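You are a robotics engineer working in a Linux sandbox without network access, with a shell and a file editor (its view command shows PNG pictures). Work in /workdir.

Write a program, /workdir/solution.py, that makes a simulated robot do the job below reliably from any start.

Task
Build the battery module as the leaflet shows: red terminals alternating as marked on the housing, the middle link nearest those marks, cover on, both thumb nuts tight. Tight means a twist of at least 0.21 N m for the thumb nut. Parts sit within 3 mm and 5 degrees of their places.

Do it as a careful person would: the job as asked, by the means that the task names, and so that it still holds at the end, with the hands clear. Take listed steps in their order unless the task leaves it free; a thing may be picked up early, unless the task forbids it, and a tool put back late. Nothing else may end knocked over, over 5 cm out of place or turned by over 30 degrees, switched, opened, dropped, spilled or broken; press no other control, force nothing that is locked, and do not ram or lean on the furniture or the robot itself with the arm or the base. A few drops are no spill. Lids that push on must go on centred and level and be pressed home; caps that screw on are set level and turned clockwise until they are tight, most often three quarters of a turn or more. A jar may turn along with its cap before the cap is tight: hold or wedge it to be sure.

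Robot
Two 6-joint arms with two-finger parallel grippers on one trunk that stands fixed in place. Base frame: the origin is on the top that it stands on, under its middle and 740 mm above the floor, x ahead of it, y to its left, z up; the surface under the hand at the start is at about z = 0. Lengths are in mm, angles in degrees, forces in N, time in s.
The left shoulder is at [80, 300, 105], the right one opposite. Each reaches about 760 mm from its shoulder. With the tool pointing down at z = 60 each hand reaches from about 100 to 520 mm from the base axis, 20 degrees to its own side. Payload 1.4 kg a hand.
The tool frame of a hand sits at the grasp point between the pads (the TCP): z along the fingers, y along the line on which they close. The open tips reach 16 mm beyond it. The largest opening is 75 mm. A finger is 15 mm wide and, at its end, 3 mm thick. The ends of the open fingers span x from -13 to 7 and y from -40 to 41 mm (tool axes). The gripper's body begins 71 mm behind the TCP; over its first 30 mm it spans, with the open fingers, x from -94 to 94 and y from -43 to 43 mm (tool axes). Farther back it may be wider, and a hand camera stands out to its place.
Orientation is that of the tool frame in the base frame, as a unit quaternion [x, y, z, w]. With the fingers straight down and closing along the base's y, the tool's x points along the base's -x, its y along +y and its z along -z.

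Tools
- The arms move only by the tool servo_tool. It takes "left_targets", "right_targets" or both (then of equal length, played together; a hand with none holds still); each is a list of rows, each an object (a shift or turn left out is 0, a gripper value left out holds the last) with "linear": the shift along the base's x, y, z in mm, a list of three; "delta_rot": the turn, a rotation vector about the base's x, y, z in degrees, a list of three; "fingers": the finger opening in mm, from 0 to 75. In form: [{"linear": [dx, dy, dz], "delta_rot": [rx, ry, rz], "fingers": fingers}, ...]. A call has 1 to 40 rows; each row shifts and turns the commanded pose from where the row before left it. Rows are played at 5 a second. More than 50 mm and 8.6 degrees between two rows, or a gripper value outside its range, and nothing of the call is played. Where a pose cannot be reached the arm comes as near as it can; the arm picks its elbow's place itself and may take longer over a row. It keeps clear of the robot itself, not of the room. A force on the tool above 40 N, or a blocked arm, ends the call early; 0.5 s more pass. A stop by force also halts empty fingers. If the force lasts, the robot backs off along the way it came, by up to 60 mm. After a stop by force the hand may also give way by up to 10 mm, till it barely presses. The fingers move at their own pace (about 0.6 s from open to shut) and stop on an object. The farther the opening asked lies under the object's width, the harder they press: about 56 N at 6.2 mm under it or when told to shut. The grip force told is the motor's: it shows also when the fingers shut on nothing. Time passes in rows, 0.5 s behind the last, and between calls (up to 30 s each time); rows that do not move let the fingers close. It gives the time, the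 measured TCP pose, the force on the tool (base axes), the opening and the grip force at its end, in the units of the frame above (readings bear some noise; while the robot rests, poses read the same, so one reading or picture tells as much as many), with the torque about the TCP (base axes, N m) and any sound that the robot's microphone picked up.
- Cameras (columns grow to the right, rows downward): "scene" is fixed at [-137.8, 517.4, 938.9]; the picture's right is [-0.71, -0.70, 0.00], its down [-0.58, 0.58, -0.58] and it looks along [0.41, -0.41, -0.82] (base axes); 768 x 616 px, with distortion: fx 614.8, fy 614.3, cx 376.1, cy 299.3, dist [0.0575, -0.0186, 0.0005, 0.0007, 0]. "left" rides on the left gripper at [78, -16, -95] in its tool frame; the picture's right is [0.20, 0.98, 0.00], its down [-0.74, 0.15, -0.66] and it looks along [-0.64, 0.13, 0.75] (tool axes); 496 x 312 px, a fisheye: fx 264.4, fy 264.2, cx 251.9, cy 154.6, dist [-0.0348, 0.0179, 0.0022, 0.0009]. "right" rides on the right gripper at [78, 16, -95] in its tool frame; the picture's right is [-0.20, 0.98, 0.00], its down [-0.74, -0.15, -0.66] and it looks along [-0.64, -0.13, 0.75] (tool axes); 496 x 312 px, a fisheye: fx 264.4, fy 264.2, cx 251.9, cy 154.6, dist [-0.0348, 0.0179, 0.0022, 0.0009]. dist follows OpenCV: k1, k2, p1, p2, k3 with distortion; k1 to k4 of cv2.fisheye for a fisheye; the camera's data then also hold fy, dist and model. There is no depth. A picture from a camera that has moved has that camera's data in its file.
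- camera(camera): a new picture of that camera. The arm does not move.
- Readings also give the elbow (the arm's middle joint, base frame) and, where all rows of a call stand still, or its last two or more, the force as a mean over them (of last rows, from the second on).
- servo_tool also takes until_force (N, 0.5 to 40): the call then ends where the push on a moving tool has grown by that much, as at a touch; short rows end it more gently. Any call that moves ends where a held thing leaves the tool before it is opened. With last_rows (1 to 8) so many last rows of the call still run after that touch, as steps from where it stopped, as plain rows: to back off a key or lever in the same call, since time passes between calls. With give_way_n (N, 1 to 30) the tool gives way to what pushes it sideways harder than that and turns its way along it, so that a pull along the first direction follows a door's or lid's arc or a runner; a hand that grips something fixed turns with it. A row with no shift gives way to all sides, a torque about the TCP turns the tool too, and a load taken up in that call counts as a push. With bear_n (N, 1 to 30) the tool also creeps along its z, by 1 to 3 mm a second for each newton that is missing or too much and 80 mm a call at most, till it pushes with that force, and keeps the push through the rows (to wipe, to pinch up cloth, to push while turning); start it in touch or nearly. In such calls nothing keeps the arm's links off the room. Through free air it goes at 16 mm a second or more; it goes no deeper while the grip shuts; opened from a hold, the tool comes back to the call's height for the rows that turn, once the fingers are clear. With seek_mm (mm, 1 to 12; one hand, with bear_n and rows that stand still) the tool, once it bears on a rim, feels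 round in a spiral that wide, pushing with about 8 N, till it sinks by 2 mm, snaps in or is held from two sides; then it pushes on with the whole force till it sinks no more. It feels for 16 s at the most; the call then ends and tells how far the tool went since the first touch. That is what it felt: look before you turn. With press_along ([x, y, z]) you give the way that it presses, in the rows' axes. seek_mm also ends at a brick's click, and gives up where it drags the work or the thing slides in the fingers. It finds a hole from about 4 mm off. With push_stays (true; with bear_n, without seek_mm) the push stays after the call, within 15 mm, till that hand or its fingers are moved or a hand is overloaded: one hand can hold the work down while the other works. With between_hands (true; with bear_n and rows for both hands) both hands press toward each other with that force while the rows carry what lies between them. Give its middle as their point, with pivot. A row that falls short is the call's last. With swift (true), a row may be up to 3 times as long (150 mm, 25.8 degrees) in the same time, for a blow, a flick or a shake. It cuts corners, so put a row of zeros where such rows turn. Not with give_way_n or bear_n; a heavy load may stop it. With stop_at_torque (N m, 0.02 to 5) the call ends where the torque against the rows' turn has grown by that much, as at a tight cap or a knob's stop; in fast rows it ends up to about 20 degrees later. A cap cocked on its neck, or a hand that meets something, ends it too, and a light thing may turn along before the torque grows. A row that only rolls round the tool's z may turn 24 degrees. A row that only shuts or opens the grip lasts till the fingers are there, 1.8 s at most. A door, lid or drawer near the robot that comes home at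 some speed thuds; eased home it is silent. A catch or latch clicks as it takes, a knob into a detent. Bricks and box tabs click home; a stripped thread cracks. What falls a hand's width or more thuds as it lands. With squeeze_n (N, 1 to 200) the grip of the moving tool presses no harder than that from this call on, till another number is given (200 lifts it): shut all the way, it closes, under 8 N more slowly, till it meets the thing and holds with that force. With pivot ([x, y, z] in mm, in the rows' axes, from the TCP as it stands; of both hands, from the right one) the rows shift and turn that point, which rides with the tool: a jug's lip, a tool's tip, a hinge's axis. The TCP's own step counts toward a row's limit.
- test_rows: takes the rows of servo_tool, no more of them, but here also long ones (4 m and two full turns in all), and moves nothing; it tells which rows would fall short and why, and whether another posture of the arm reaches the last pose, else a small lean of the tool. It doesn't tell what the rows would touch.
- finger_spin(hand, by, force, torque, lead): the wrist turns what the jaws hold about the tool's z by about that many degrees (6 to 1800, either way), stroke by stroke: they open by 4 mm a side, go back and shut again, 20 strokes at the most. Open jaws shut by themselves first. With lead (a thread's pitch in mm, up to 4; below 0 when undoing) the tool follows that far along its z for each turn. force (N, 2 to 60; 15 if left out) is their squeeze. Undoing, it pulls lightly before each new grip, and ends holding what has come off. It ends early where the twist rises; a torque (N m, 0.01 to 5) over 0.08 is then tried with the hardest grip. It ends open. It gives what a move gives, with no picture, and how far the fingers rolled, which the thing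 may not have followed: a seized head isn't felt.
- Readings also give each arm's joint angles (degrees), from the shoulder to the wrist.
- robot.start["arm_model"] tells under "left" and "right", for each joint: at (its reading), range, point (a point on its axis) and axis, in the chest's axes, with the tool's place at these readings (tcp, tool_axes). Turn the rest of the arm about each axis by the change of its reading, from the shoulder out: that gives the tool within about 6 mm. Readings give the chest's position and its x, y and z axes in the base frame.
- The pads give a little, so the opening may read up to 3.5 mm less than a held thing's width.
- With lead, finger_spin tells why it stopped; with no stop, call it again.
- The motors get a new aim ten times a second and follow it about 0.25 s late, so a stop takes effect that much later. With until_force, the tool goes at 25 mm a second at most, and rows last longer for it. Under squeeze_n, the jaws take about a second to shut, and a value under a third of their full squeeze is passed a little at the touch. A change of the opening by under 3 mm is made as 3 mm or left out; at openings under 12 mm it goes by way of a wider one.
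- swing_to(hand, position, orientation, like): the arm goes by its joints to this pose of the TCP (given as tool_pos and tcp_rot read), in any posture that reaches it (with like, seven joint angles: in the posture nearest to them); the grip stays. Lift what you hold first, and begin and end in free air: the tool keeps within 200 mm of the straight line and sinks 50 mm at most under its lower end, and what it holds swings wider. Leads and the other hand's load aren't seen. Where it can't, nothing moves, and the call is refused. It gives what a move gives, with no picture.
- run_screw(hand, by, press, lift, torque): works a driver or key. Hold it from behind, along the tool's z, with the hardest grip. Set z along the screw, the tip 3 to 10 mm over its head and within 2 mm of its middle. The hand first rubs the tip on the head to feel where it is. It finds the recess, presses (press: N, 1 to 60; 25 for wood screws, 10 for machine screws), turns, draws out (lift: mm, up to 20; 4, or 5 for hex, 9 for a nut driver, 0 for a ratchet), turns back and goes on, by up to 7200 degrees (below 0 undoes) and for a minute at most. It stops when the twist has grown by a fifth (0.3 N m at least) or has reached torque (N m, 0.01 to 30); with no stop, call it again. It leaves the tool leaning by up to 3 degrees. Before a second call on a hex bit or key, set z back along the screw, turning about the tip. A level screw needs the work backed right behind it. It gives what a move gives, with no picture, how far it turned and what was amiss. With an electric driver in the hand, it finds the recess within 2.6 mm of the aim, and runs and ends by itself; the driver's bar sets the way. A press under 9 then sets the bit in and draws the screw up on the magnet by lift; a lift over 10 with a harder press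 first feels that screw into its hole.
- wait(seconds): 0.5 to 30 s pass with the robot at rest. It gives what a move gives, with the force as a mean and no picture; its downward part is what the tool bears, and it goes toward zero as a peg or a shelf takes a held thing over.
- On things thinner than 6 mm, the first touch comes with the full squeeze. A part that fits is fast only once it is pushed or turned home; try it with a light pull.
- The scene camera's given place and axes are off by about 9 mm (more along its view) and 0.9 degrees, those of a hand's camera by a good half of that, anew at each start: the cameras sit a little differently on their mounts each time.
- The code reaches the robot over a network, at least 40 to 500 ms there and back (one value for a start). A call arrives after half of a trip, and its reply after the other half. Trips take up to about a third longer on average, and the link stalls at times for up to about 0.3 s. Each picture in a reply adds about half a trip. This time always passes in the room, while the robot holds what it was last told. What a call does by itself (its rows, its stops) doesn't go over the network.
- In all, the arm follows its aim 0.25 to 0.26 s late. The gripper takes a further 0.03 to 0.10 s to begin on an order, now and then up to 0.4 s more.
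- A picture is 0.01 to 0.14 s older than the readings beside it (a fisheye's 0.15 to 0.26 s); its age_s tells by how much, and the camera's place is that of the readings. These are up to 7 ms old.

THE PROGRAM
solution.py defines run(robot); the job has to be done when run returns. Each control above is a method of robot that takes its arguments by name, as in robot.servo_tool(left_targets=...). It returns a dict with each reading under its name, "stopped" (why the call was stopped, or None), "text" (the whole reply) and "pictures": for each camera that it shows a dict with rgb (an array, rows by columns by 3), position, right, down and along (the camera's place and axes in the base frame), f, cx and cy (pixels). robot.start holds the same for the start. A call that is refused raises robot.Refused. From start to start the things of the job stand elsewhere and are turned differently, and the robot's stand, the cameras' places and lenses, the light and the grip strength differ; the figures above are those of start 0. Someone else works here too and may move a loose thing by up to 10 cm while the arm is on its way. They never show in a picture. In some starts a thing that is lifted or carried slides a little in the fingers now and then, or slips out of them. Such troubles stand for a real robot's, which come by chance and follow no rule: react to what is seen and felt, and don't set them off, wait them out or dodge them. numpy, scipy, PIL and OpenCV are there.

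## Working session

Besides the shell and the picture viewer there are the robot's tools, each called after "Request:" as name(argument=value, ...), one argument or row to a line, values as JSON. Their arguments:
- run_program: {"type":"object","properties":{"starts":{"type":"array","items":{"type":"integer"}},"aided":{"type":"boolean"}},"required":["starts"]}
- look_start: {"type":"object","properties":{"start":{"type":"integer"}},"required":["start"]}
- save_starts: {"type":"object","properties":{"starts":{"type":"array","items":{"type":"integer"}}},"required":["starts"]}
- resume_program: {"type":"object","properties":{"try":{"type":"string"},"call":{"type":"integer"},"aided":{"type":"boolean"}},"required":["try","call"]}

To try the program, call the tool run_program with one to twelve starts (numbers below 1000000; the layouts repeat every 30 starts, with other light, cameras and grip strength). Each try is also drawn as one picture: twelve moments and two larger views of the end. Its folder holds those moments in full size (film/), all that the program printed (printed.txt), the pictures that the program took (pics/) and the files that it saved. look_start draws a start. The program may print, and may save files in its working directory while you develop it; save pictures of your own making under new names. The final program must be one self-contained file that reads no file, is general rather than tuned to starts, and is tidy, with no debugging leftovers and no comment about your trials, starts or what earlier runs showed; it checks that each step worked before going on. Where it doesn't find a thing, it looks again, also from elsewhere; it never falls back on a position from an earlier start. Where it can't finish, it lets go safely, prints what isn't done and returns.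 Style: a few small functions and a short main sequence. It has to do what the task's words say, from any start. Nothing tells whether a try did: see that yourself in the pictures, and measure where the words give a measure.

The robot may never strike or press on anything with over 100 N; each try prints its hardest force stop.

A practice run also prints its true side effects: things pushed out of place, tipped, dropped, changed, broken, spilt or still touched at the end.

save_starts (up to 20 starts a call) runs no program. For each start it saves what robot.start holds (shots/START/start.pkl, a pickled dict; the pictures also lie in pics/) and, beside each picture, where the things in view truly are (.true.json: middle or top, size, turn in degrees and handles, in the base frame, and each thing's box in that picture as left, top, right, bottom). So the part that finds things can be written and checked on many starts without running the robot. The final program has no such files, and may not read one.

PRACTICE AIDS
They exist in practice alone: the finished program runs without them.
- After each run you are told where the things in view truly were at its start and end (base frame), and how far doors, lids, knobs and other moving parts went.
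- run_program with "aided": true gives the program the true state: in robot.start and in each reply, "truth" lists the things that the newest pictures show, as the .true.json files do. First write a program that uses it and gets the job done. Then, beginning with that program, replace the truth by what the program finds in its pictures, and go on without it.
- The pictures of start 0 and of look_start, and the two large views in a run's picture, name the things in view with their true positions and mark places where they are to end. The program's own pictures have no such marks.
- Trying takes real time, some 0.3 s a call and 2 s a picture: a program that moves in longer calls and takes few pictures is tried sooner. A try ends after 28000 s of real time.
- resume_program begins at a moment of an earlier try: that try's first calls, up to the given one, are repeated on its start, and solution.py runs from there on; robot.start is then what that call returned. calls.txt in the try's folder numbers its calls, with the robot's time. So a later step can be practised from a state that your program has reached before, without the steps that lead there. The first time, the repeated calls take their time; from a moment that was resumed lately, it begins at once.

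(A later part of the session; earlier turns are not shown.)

```bash
cd /workdir/runs; for r in 042 044 048; do for d in ${r}_*; do echo -n "$(tail -1 $d/calls.txt | awk '{printf "%d", $2}')/$(date -r $d/calls.txt +%H:%M) "; done; echo " begun $(date -r $(ls -d ${r}_* | head -1)/solution.py +%H:%M)"; done; cmp ../solution.py ../dev/final_050.py && echo same; diff ../dev/final_048.py ../solution.py | grep -c '^[<>]'
```

```text
2241/00:00 1983/00:00 2088/00:00 2181/00:00 1909/00:00 2301/00:00 1858/00:00 2152/00:00 1935/00:00 2071/00:00 2122/00:00 2277/00:00  begun 09:05
2031/00:00 1998/00:00 433/00:00 2008/00:00 2087/00:00 1742/00:00 1851/00:00 2483/00:00 2016/00:00 2854/00:00 1885/00:00 1839/00:00  begun 10:17
1860/00:00 1808/00:00 2709/00:00 2233/00:00 1797/00:00 1908/00:00 1821/00:00 1923/00:00 1990/00:00 2180/00:00 1902/00:00 1829/00:00  begun 11:43
same
79
```

Request:
run_program(
  starts=[204,201,211,214,219,222],
  aided=false,
)

```text
start 204: the program ran to its end; ended at 2266 s after 970 calls; force stops 0; side effects: none; picture: runs/050_start204/film.png
truly, at the start (base frame, mm): small cell middle [518.0, 109.0, 54.0], turned -121.0 degrees; small cell middle [175.0, 196.0, 54.0], turned 130.0 degrees; small cell middle [295.0, 188.0, 54.0], turned 16.0 degrees; small cell middle [484.0, 40.0, 54.0], turned -64.0 degrees; cell separator middle [490.0, -347.0, 55.0], turned -92.0 degrees; cell link middle [185.0, -402.0, 9.0], turned 179.0 degrees; cell separator middle [489.0, -389.0, 55.0], turned -92.0 degrees; cell link middle [252.0, -493.0, 9.0], turned 145.0 degrees; cell separator middle [487.0, -431.0, 55.0], turned -92.0 degrees; cell link middle [69.0, -531.0, 9.0], turned 141.0 degrees; module cover middle [248.0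, -257.0, 13.0], turned -94.0 degrees; thumb nut middle [129.0, -237.0, 8.0], turned 20.0 degrees; thumb nut middle [295.0, 62.0, 8.0], turned 147.0 degrees; slotted holder middle [489.0, -389.0, 17.0], turned -92.0 degrees; module housing middle [373.0, -200.0, 77.0], turned -90.0 degrees
truly, at the end (base frame, mm): small cell middle [373.0, -180.0, 70.0], turned 90.0 degrees; small cell middle [372.0, -256.0, 70.0], turned 90.0 degrees; small cell middle [373.0, -142.0, 70.0], turned -90.0 degrees; small cell middle [372.0, -218.0, 70.0], turned -90.0 degrees; cell separator middle [372.0, -199.0, 63.0], turned -90.0 degrees; cell link middle [388.0, -161.0, 123.0], turned -90.0 degrees; cell separator middle [373.0, -238.0, 63.0], turned -90.0 degrees; cell link middle [357.0, -199.0, 123.0], turned -89.0 degrees; cell separator middle [373.0, -162.0, 63.0], turned -90.0 degrees; cell link middle [387.0, -238.0, 123.0], turned -90.0 degrees; module cover middle [372.0, -200.0, 145.0], turned 90.0 degrees; thumb nut middle [373.0, -97.0, 145.0], turned -130.0 degrees; thumb nut middle [373.0, -303.0, 145.0], turned 106.0 degrees; module housing middle [373.0, -200.0, 77.0], turned -90.0 degrees; slotted holder middle [489.0, -389.0, 17.0], turned -92.0 degrees; leaflet middle [642.0, -200.0, 133.0], turned -90.0 degrees
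Nut tightened with 0.43 N m
Mishap: the right arm would be halted
Mishap: the left arm finds no free way
Nut tightened with 0.42 N m
The module is built.

start 201: the program ran to its end; ended at 2005 s after 813 calls; force stops 0; side effects: none; picture: runs/050_start201/film.png
truly, at the start (base frame, mm): small cell middle [209.0, 454.0, 54.0], turned 28.0 degrees; small cell middle [372.0, 350.0, 54.0], turned -96.0 degrees; small cell middle [463.0, 270.0, 54.0], turned 151.0 degrees; small cell middle [283.0, 480.0, 54.0], turned 105.0 degrees; cell separator middle [407.0, -53.0, 55.0], turned -70.0 degrees; cell link middle [259.0, -78.0, 9.0], turned 82.0 degrees; cell separator middle [422.0, -93.0, 55.0], turned -70.0 degrees; cell link middle [232.0, -152.0, 9.0], turned -120.0 degrees; cell separator middle [436.0, -132.0, 55.0], turned -70.0 degrees; cell link middle [63.0, -163.0, 9.0], turned -150.0 degrees; module cover middle [205.0, 229.0, 13.0], turned 104.0 degrees; thumb nut middle [192.0, 26.0, 8.0], turned 4.0 degrees; thumb nut middle [261.0, 57.0, 8.0], turned 22.0 degrees; module housing middle [373.0, 150.0, 77.0], turned -90.0 degrees; slotted holder middle [422.0, -93.0, 17.0], turned -70.0 degrees; leaflet middle [635.0, 143.0, 133.0], turned -89.0 degrees
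truly, at the end (base frame, mm): small cell middle [372.0, 208.0, 70.0], turned -90.0 degrees; small cell middle [373.0, 131.0, 70.0], turned -90.0 degrees; small cell middle [372.0, 170.0, 70.0], turned 90.0 degrees; small cell middle [373.0, 94.0, 70.0], turned 90.0 degrees; cell separator middle [373.0, 189.0, 63.0], turned -90.0 degrees; cell link middle [356.0, 151.0, 123.0], turned 90.0 degrees; cell separator middle [373.0, 150.0, 63.0], turned -90.0 degrees; cell link middle [389.0, 189.0, 123.0], turned -90.0 degrees; cell separator middle [372.0, 112.0, 63.0], turned -90.0 degrees; cell link middle [389.0, 113.0, 123.0], turned -90.0 degrees; module cover middle [372.0, 151.0, 145.0], turned 90.0 degrees; thumb nut middle [373.0, 253.0, 145.0], turned 69.0 degrees; thumb nut middle [373.0, 47.0, 145.0], turned 52.0 degrees; module housing middle [373.0, 150.0, 77.0], turned -90.0 degrees; slotted holder middle [422.0, -93.0, 17.0], turned -70.0 degrees
Mishap: stopped in row 10 (left hand): the held thing left the tool; the commanded pose is now the measured one
Nut tightened with 0.44 N m
Nut tightened with 0.47 N m
The module is built.

start 211: the program ran to its end; ended at 2247 s after 822 calls; force stops 0; side effects: none; picture: runs/050_start211/film.png
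truly, at the start (base frame, mm): small cell middle [471.0, 233.0, 54.0], turned 34.0 degrees; small cell middle [281.0, 514.0, 54.0], turned -113.0 degrees; small cell middle [579.0, 472.0, 54.0], turned -169.0 degrees; small cell middle [299.0, 435.0, 54.0], turned -15.0 degrees; cell separator middle [396.0, 10.0, 55.0], turned -79.0 degrees; cell link middle [147.0, 96.0, 9.0], turned -6.0 degrees; cell separator middle [403.0, -31.0, 55.0], turned -79.0 degrees; cell link middle [321.0, -80.0, 9.0], turned -100.0 degrees; cell separator middle [411.0, -73.0, 55.0], turned -79.0 degrees; cell link middle [168.0, -188.0, 9.0], turned -6.0 degrees; module cover middle [222.0, 310.0, 13.0], turned -84.0 degrees; thumb nut middle [482.0, 332.0, 8.0], turned -31.0 degrees; thumb nut middle [243.0, 102.0, 8.0], turned 27.0 degrees; module housing middle [373.0, 200.0, 77.0], turned -90.0 degrees; leaflet middle [632.0, 209.0, 133.0], turned -91.0 degrees; slotted holder middle [403.0, -31.0, 17.0], turned -79.0 degrees
truly, at the end (base frame, mm): small cell middle [372.0, 219.0, 70.0], turned 90.0 degrees; small cell middle [372.0, 181.0, 70.0], turned -90.0 degrees; small cell middle [372.0, 143.0, 70.0], turned 90.0 degrees; small cell middle [373.0, 257.0, 70.0], turned -90.0 degrees; cell separator middle [373.0, 200.0, 63.0], turned -90.0 degrees; cell link middle [388.0, 237.0, 123.0], turned 90.0 degrees; cell separator middle [373.0, 238.0, 63.0], turned -90.0 degrees; cell link middle [357.0, 200.0, 123.0], turned -90.0 degrees; cell separator middle [373.0, 161.0, 63.0], turned -90.0 degrees; cell link middle [389.0, 163.0, 123.0], turned 90.0 degrees; module cover middle [372.0, 201.0, 145.0], turned 90.0 degrees; thumb nut middle [373.0, 303.0, 145.0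], turned 36.0 degrees; thumb nut middle [373.0, 97.0, 145.0], turned 88.0 degrees; module housing middle [373.0, 200.0, 77.0], turned -90.0 degrees; leaflet middle [632.0, 209.0, 133.0], turned -91.0 degrees
Nut tightened with 0.43 N m
Mishap: the nut is no longer where it was
Nut tightened with 0.43 N m
The module is built.

start 214: the program ran to its end; ended at 2157 s after 726 calls; force stops 0; side effects: none; picture: runs/050_start214/film.png
truly, at the start (base frame, mm): small cell middle [354.0, 231.0, 54.0], turned -13.0 degrees; small cell middle [494.0, 268.0, 54.0], turned 94.0 degrees; small cell middle [171.0, 115.0, 54.0], turned 118.0 degrees; small cell middle [544.0, 365.0, 54.0], turned -161.0 degrees; cell separator middle [456.0, -229.0, 55.0], turned -78.0 degrees; cell link middle [79.0, -79.0, 9.0], turned -161.0 degrees; cell separator middle [465.0, -270.0, 55.0], turned -78.0 degrees; cell link middle [318.0, -294.0, 9.0], turned 89.0 degrees; cell separator middle [474.0, -311.0, 55.0], turned -78.0 degrees; cell link middle [192.0, -377.0, 9.0], turned -22.0 degrees; module cover middle [258.0, -11.0, 13.0], turned -91.0 degrees; thumb nut middle [499.0, 146.0, 8.0], turned 162.0 degrees; thumb nut middle [145.0, -132.0, 8.0], turned -169.0 degrees; slotted holder middle [465.0, -270.0, 17.0], turned -78.0 degrees; module housing middle [373.0, 0.0, 77.0], turned -90.0 degrees; leaflet middle [646.0, -6.0, 133.0], turned -88.0 degrees
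truly, at the end (base frame, mm): small cell middle [373.0, 57.0, 70.0], turned -91.0 degrees; small cell middle [373.0, -19.0, 70.0], turned -90.0 degrees; small cell middle [373.0, -57.0, 70.0], turned 90.0 degrees; small cell middle [372.0, 18.0, 70.0], turned 90.0 degrees; cell separator middle [372.0, -38.0, 63.0], turned -90.0 degrees; cell link middle [356.0, 0.0, 123.0], turned -89.0 degrees; cell separator middle [372.0, -1.0, 63.0], turned -90.0 degrees; cell link middle [388.0, 37.0, 123.0], turned 89.0 degrees; cell separator middle [372.0, 38.0, 63.0], turned -90.0 degrees; cell link middle [389.0, -39.0, 123.0], turned 90.0 degrees; module cover middle [373.0, 1.0, 145.0], turned -90.0 degrees; thumb nut middle [373.0, 103.0, 145.0], turned 179.0 degrees; thumb nut middle [373.0, -103.0, 145.0], turned -139.0 degrees; slotted holder middle [465.0, -270.0, 17.0], turned -78.0 degrees
Mishap: the link is no longer where it was
Nut tightened with 0.47 N m
Nut tightened with 0.47 N m
The module is built.

start 219: the program ran to its end; ended at 2066 s after 771 calls; force stops 0; side effects: none; picture: runs/050_start219/film.png
truly, at the start (base frame, mm): small cell middle [472.0, 411.0, 54.0], turned 142.0 degrees; small cell middle [589.0, 513.0, 54.0], turned -179.0 degrees; small cell middle [371.0, 628.0, 54.0], turned 70.0 degrees; small cell middle [186.0, 218.0, 54.0], turned -21.0 degrees; cell separator middle [474.0, -48.0, 55.0], turned -85.0 degrees; cell link middle [205.0, 77.0, 9.0], turned -122.0 degrees; cell separator middle [478.0, -90.0, 55.0], turned -85.0 degrees; cell link middle [228.0, -20.0, 9.0], turned 34.0 degrees; cell separator middle [481.0, -132.0, 55.0], turned -85.0 degrees; cell link middle [145.0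, -226.0, 9.0], turned -50.0 degrees; module cover middle [157.0, 552.0, 13.0], turned 53.0 degrees; thumb nut middle [491.0, 80.0, 8.0], turned -16.0 degrees; thumb nut middle [138.0, 89.0, 8.0], turned -47.0 degrees; module housing middle [373.0, 200.0, 77.0], turned -90.0 degrees; slotted holder middle [478.0, -90.0, 17.0], turned -85.0 degrees; leaflet middle [637.0, 215.0, 133.0], turned -90.0 degrees
truly, at the end (base frame, mm): small cell middle [373.0, 220.0, 70.0], turned 90.0 degrees; small cell middle [372.0, 258.0, 70.0], turned -90.0 degrees; small cell middle [372.0, 144.0, 70.0], turned 90.0 degrees; small cell middle [373.0, 181.0, 70.0], turned -90.0 degrees; cell separator middle [373.0, 238.0, 63.0], turned -90.0 degrees; cell link middle [388.0, 239.0, 123.0], turned -89.0 degrees; cell separator middle [373.0, 201.0, 63.0], turned -90.0 degrees; cell link middle [357.0, 200.0, 123.0], turned 90.0 degrees; cell separator middle [373.0, 162.0, 63.0], turned -90.0 degrees; cell link middle [389.0, 162.0, 123.0], turned 88.0 degrees; module cover middle [372.0, 201.0, 145.0], turned -90.0 degrees; thumb nut middle [373.0, 97.0, 145.0], turned 55.0 degrees; thumb nut middle [373.0, 303.0, 145.0], turned 20.0 degrees; module housing middle [373.0, 200.0, 77.0], turned -90.0 degrees; leaflet middle [637.0, 215.0, 133.0], turned -90.0 degrees; slotted holder middle [478.0, -90.0, 17.0], turned -85.0 degrees
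Nut tightened with 0.41 N m
Nut tightened with 0.45 N m
The module is built.

start 222: the program ran to its end; ended at 1787 s after 692 calls; force stops 0; side effects: none; picture: runs/050_start222/film.png
truly, at the start (base frame, mm): small cell middle [488.0, 163.0, 54.0], turned -107.0 degrees; small cell middle [130.0, 131.0, 54.0], turned 176.0 degrees; small cell middle [267.0, 369.0, 54.0], turned -94.0 degrees; small cell middle [274.0, 295.0, 54.0], turned -6.0 degrees; cell separator middle [470.0, -112.0, 55.0], turned -102.0 degrees; cell link middle [270.0, -188.0, 9.0], turned -124.0 degrees; cell separator middle [461.0, -153.0, 55.0], turned -102.0 degrees; cell link middle [363.0, -109.0, 9.0], turned -149.0 degrees; cell separator middle [452.0, -195.0, 55.0], turned -102.0 degrees; cell link middle [193.0, -208.0, 9.0], turned -23.0 degrees; module cover middle [256.0, 27.0, 13.0], turned -90.0 degrees; thumb nut middle [204.0, 401.0, 8.0], turned 3.0 degrees; thumb nut middle [168.0, -11.0, 8.0], turned 64.0 degrees; slotted holder middle [461.0, -153.0, 17.0], turned -102.0 degrees; module housing middle [373.0, 100.0, 77.0], turned -90.0 degrees; leaflet middle [643.0, 100.0, 133.0], turned -93.0 degrees
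truly, at the end (base frame, mm): small cell middle [372.0, 82.0, 70.0], turned -90.0 degrees; small cell middle [373.0, 44.0, 70.0], turned 90.0 degrees; small cell middle [373.0, 120.0, 70.0], turned 90.0 degrees; small cell middle [373.0, 157.0, 70.0], turned -90.0 degrees; cell separator middle [373.0, 138.0, 63.0], turned -90.0 degrees; cell link middle [356.0, 101.0, 123.0], turned -91.0 degrees; cell separator middle [373.0, 100.0, 63.0], turned -90.0 degrees; cell link middle [389.0, 139.0, 123.0], turned -90.0 degrees; cell separator middle [373.0, 63.0, 63.0], turned -90.0 degrees; cell link middle [389.0, 64.0, 123.0], turned 90.0 degrees; module cover middle [372.0, 102.0, 145.0], turned -90.0 degrees; thumb nut middle [373.0, 203.0, 145.0], turned -68.0 degrees; thumb nut middle [373.0, -3.0, 145.0], turned 109.0 degrees; module housing middle [373.0, 100.0, 77.0], turned -90.0 degrees; slotted holder middle [461.0, -153.0, 17.0], turned -102.0 degrees
Nut tightened with 0.44 N m
Nut tightened with 0.48 N m
The module is built.
```

```bash
cd /workdir; cmp solution.py dev/final_050.py && cmp solution.py runs/050_start204/solution.py && echo "final file = tested file"
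```

```text
final file = tested file
```

View /workdir/runs/050_start204/film.png

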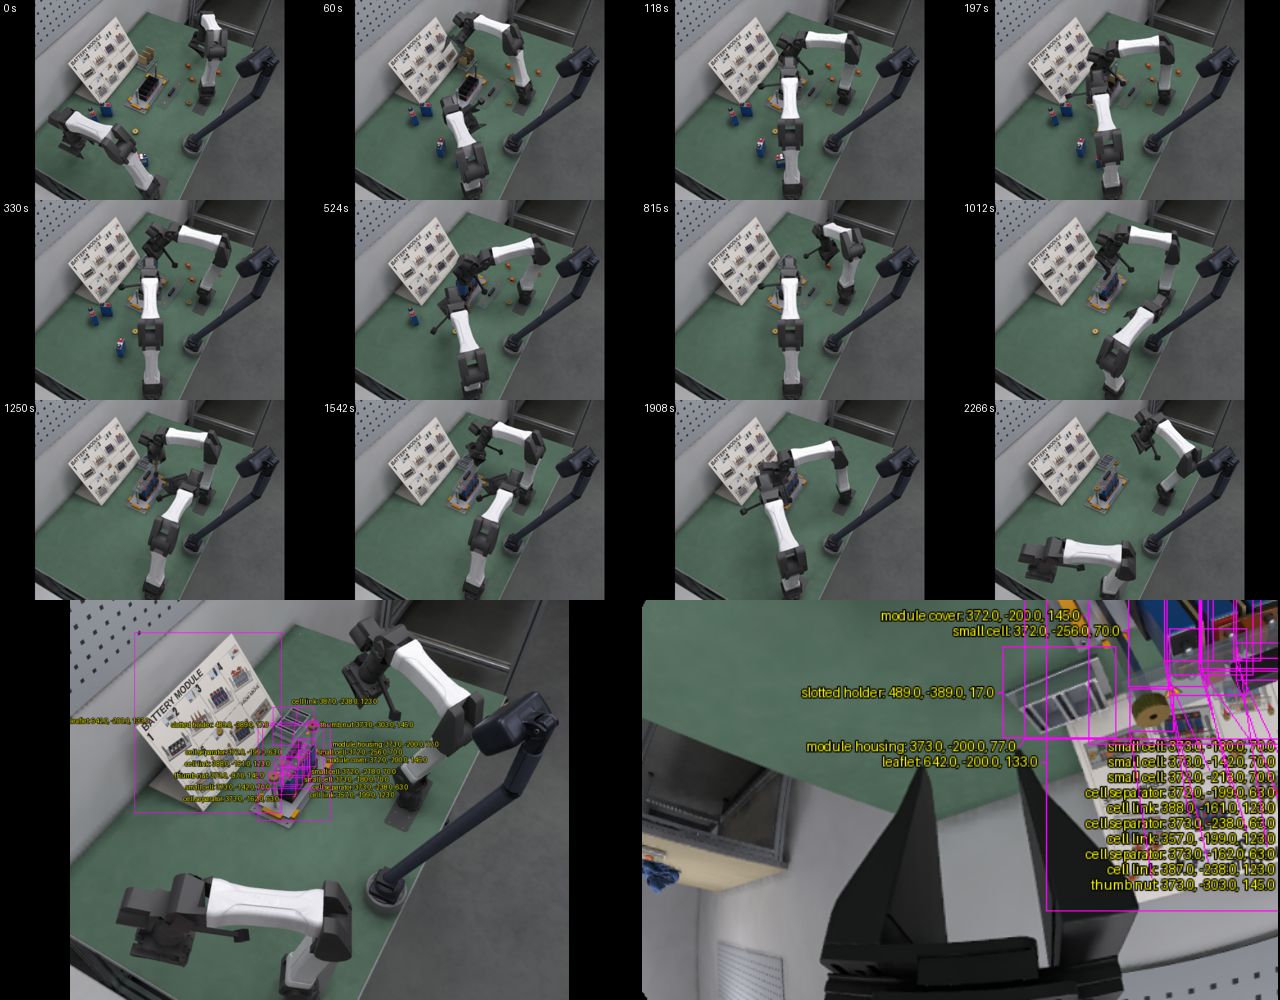

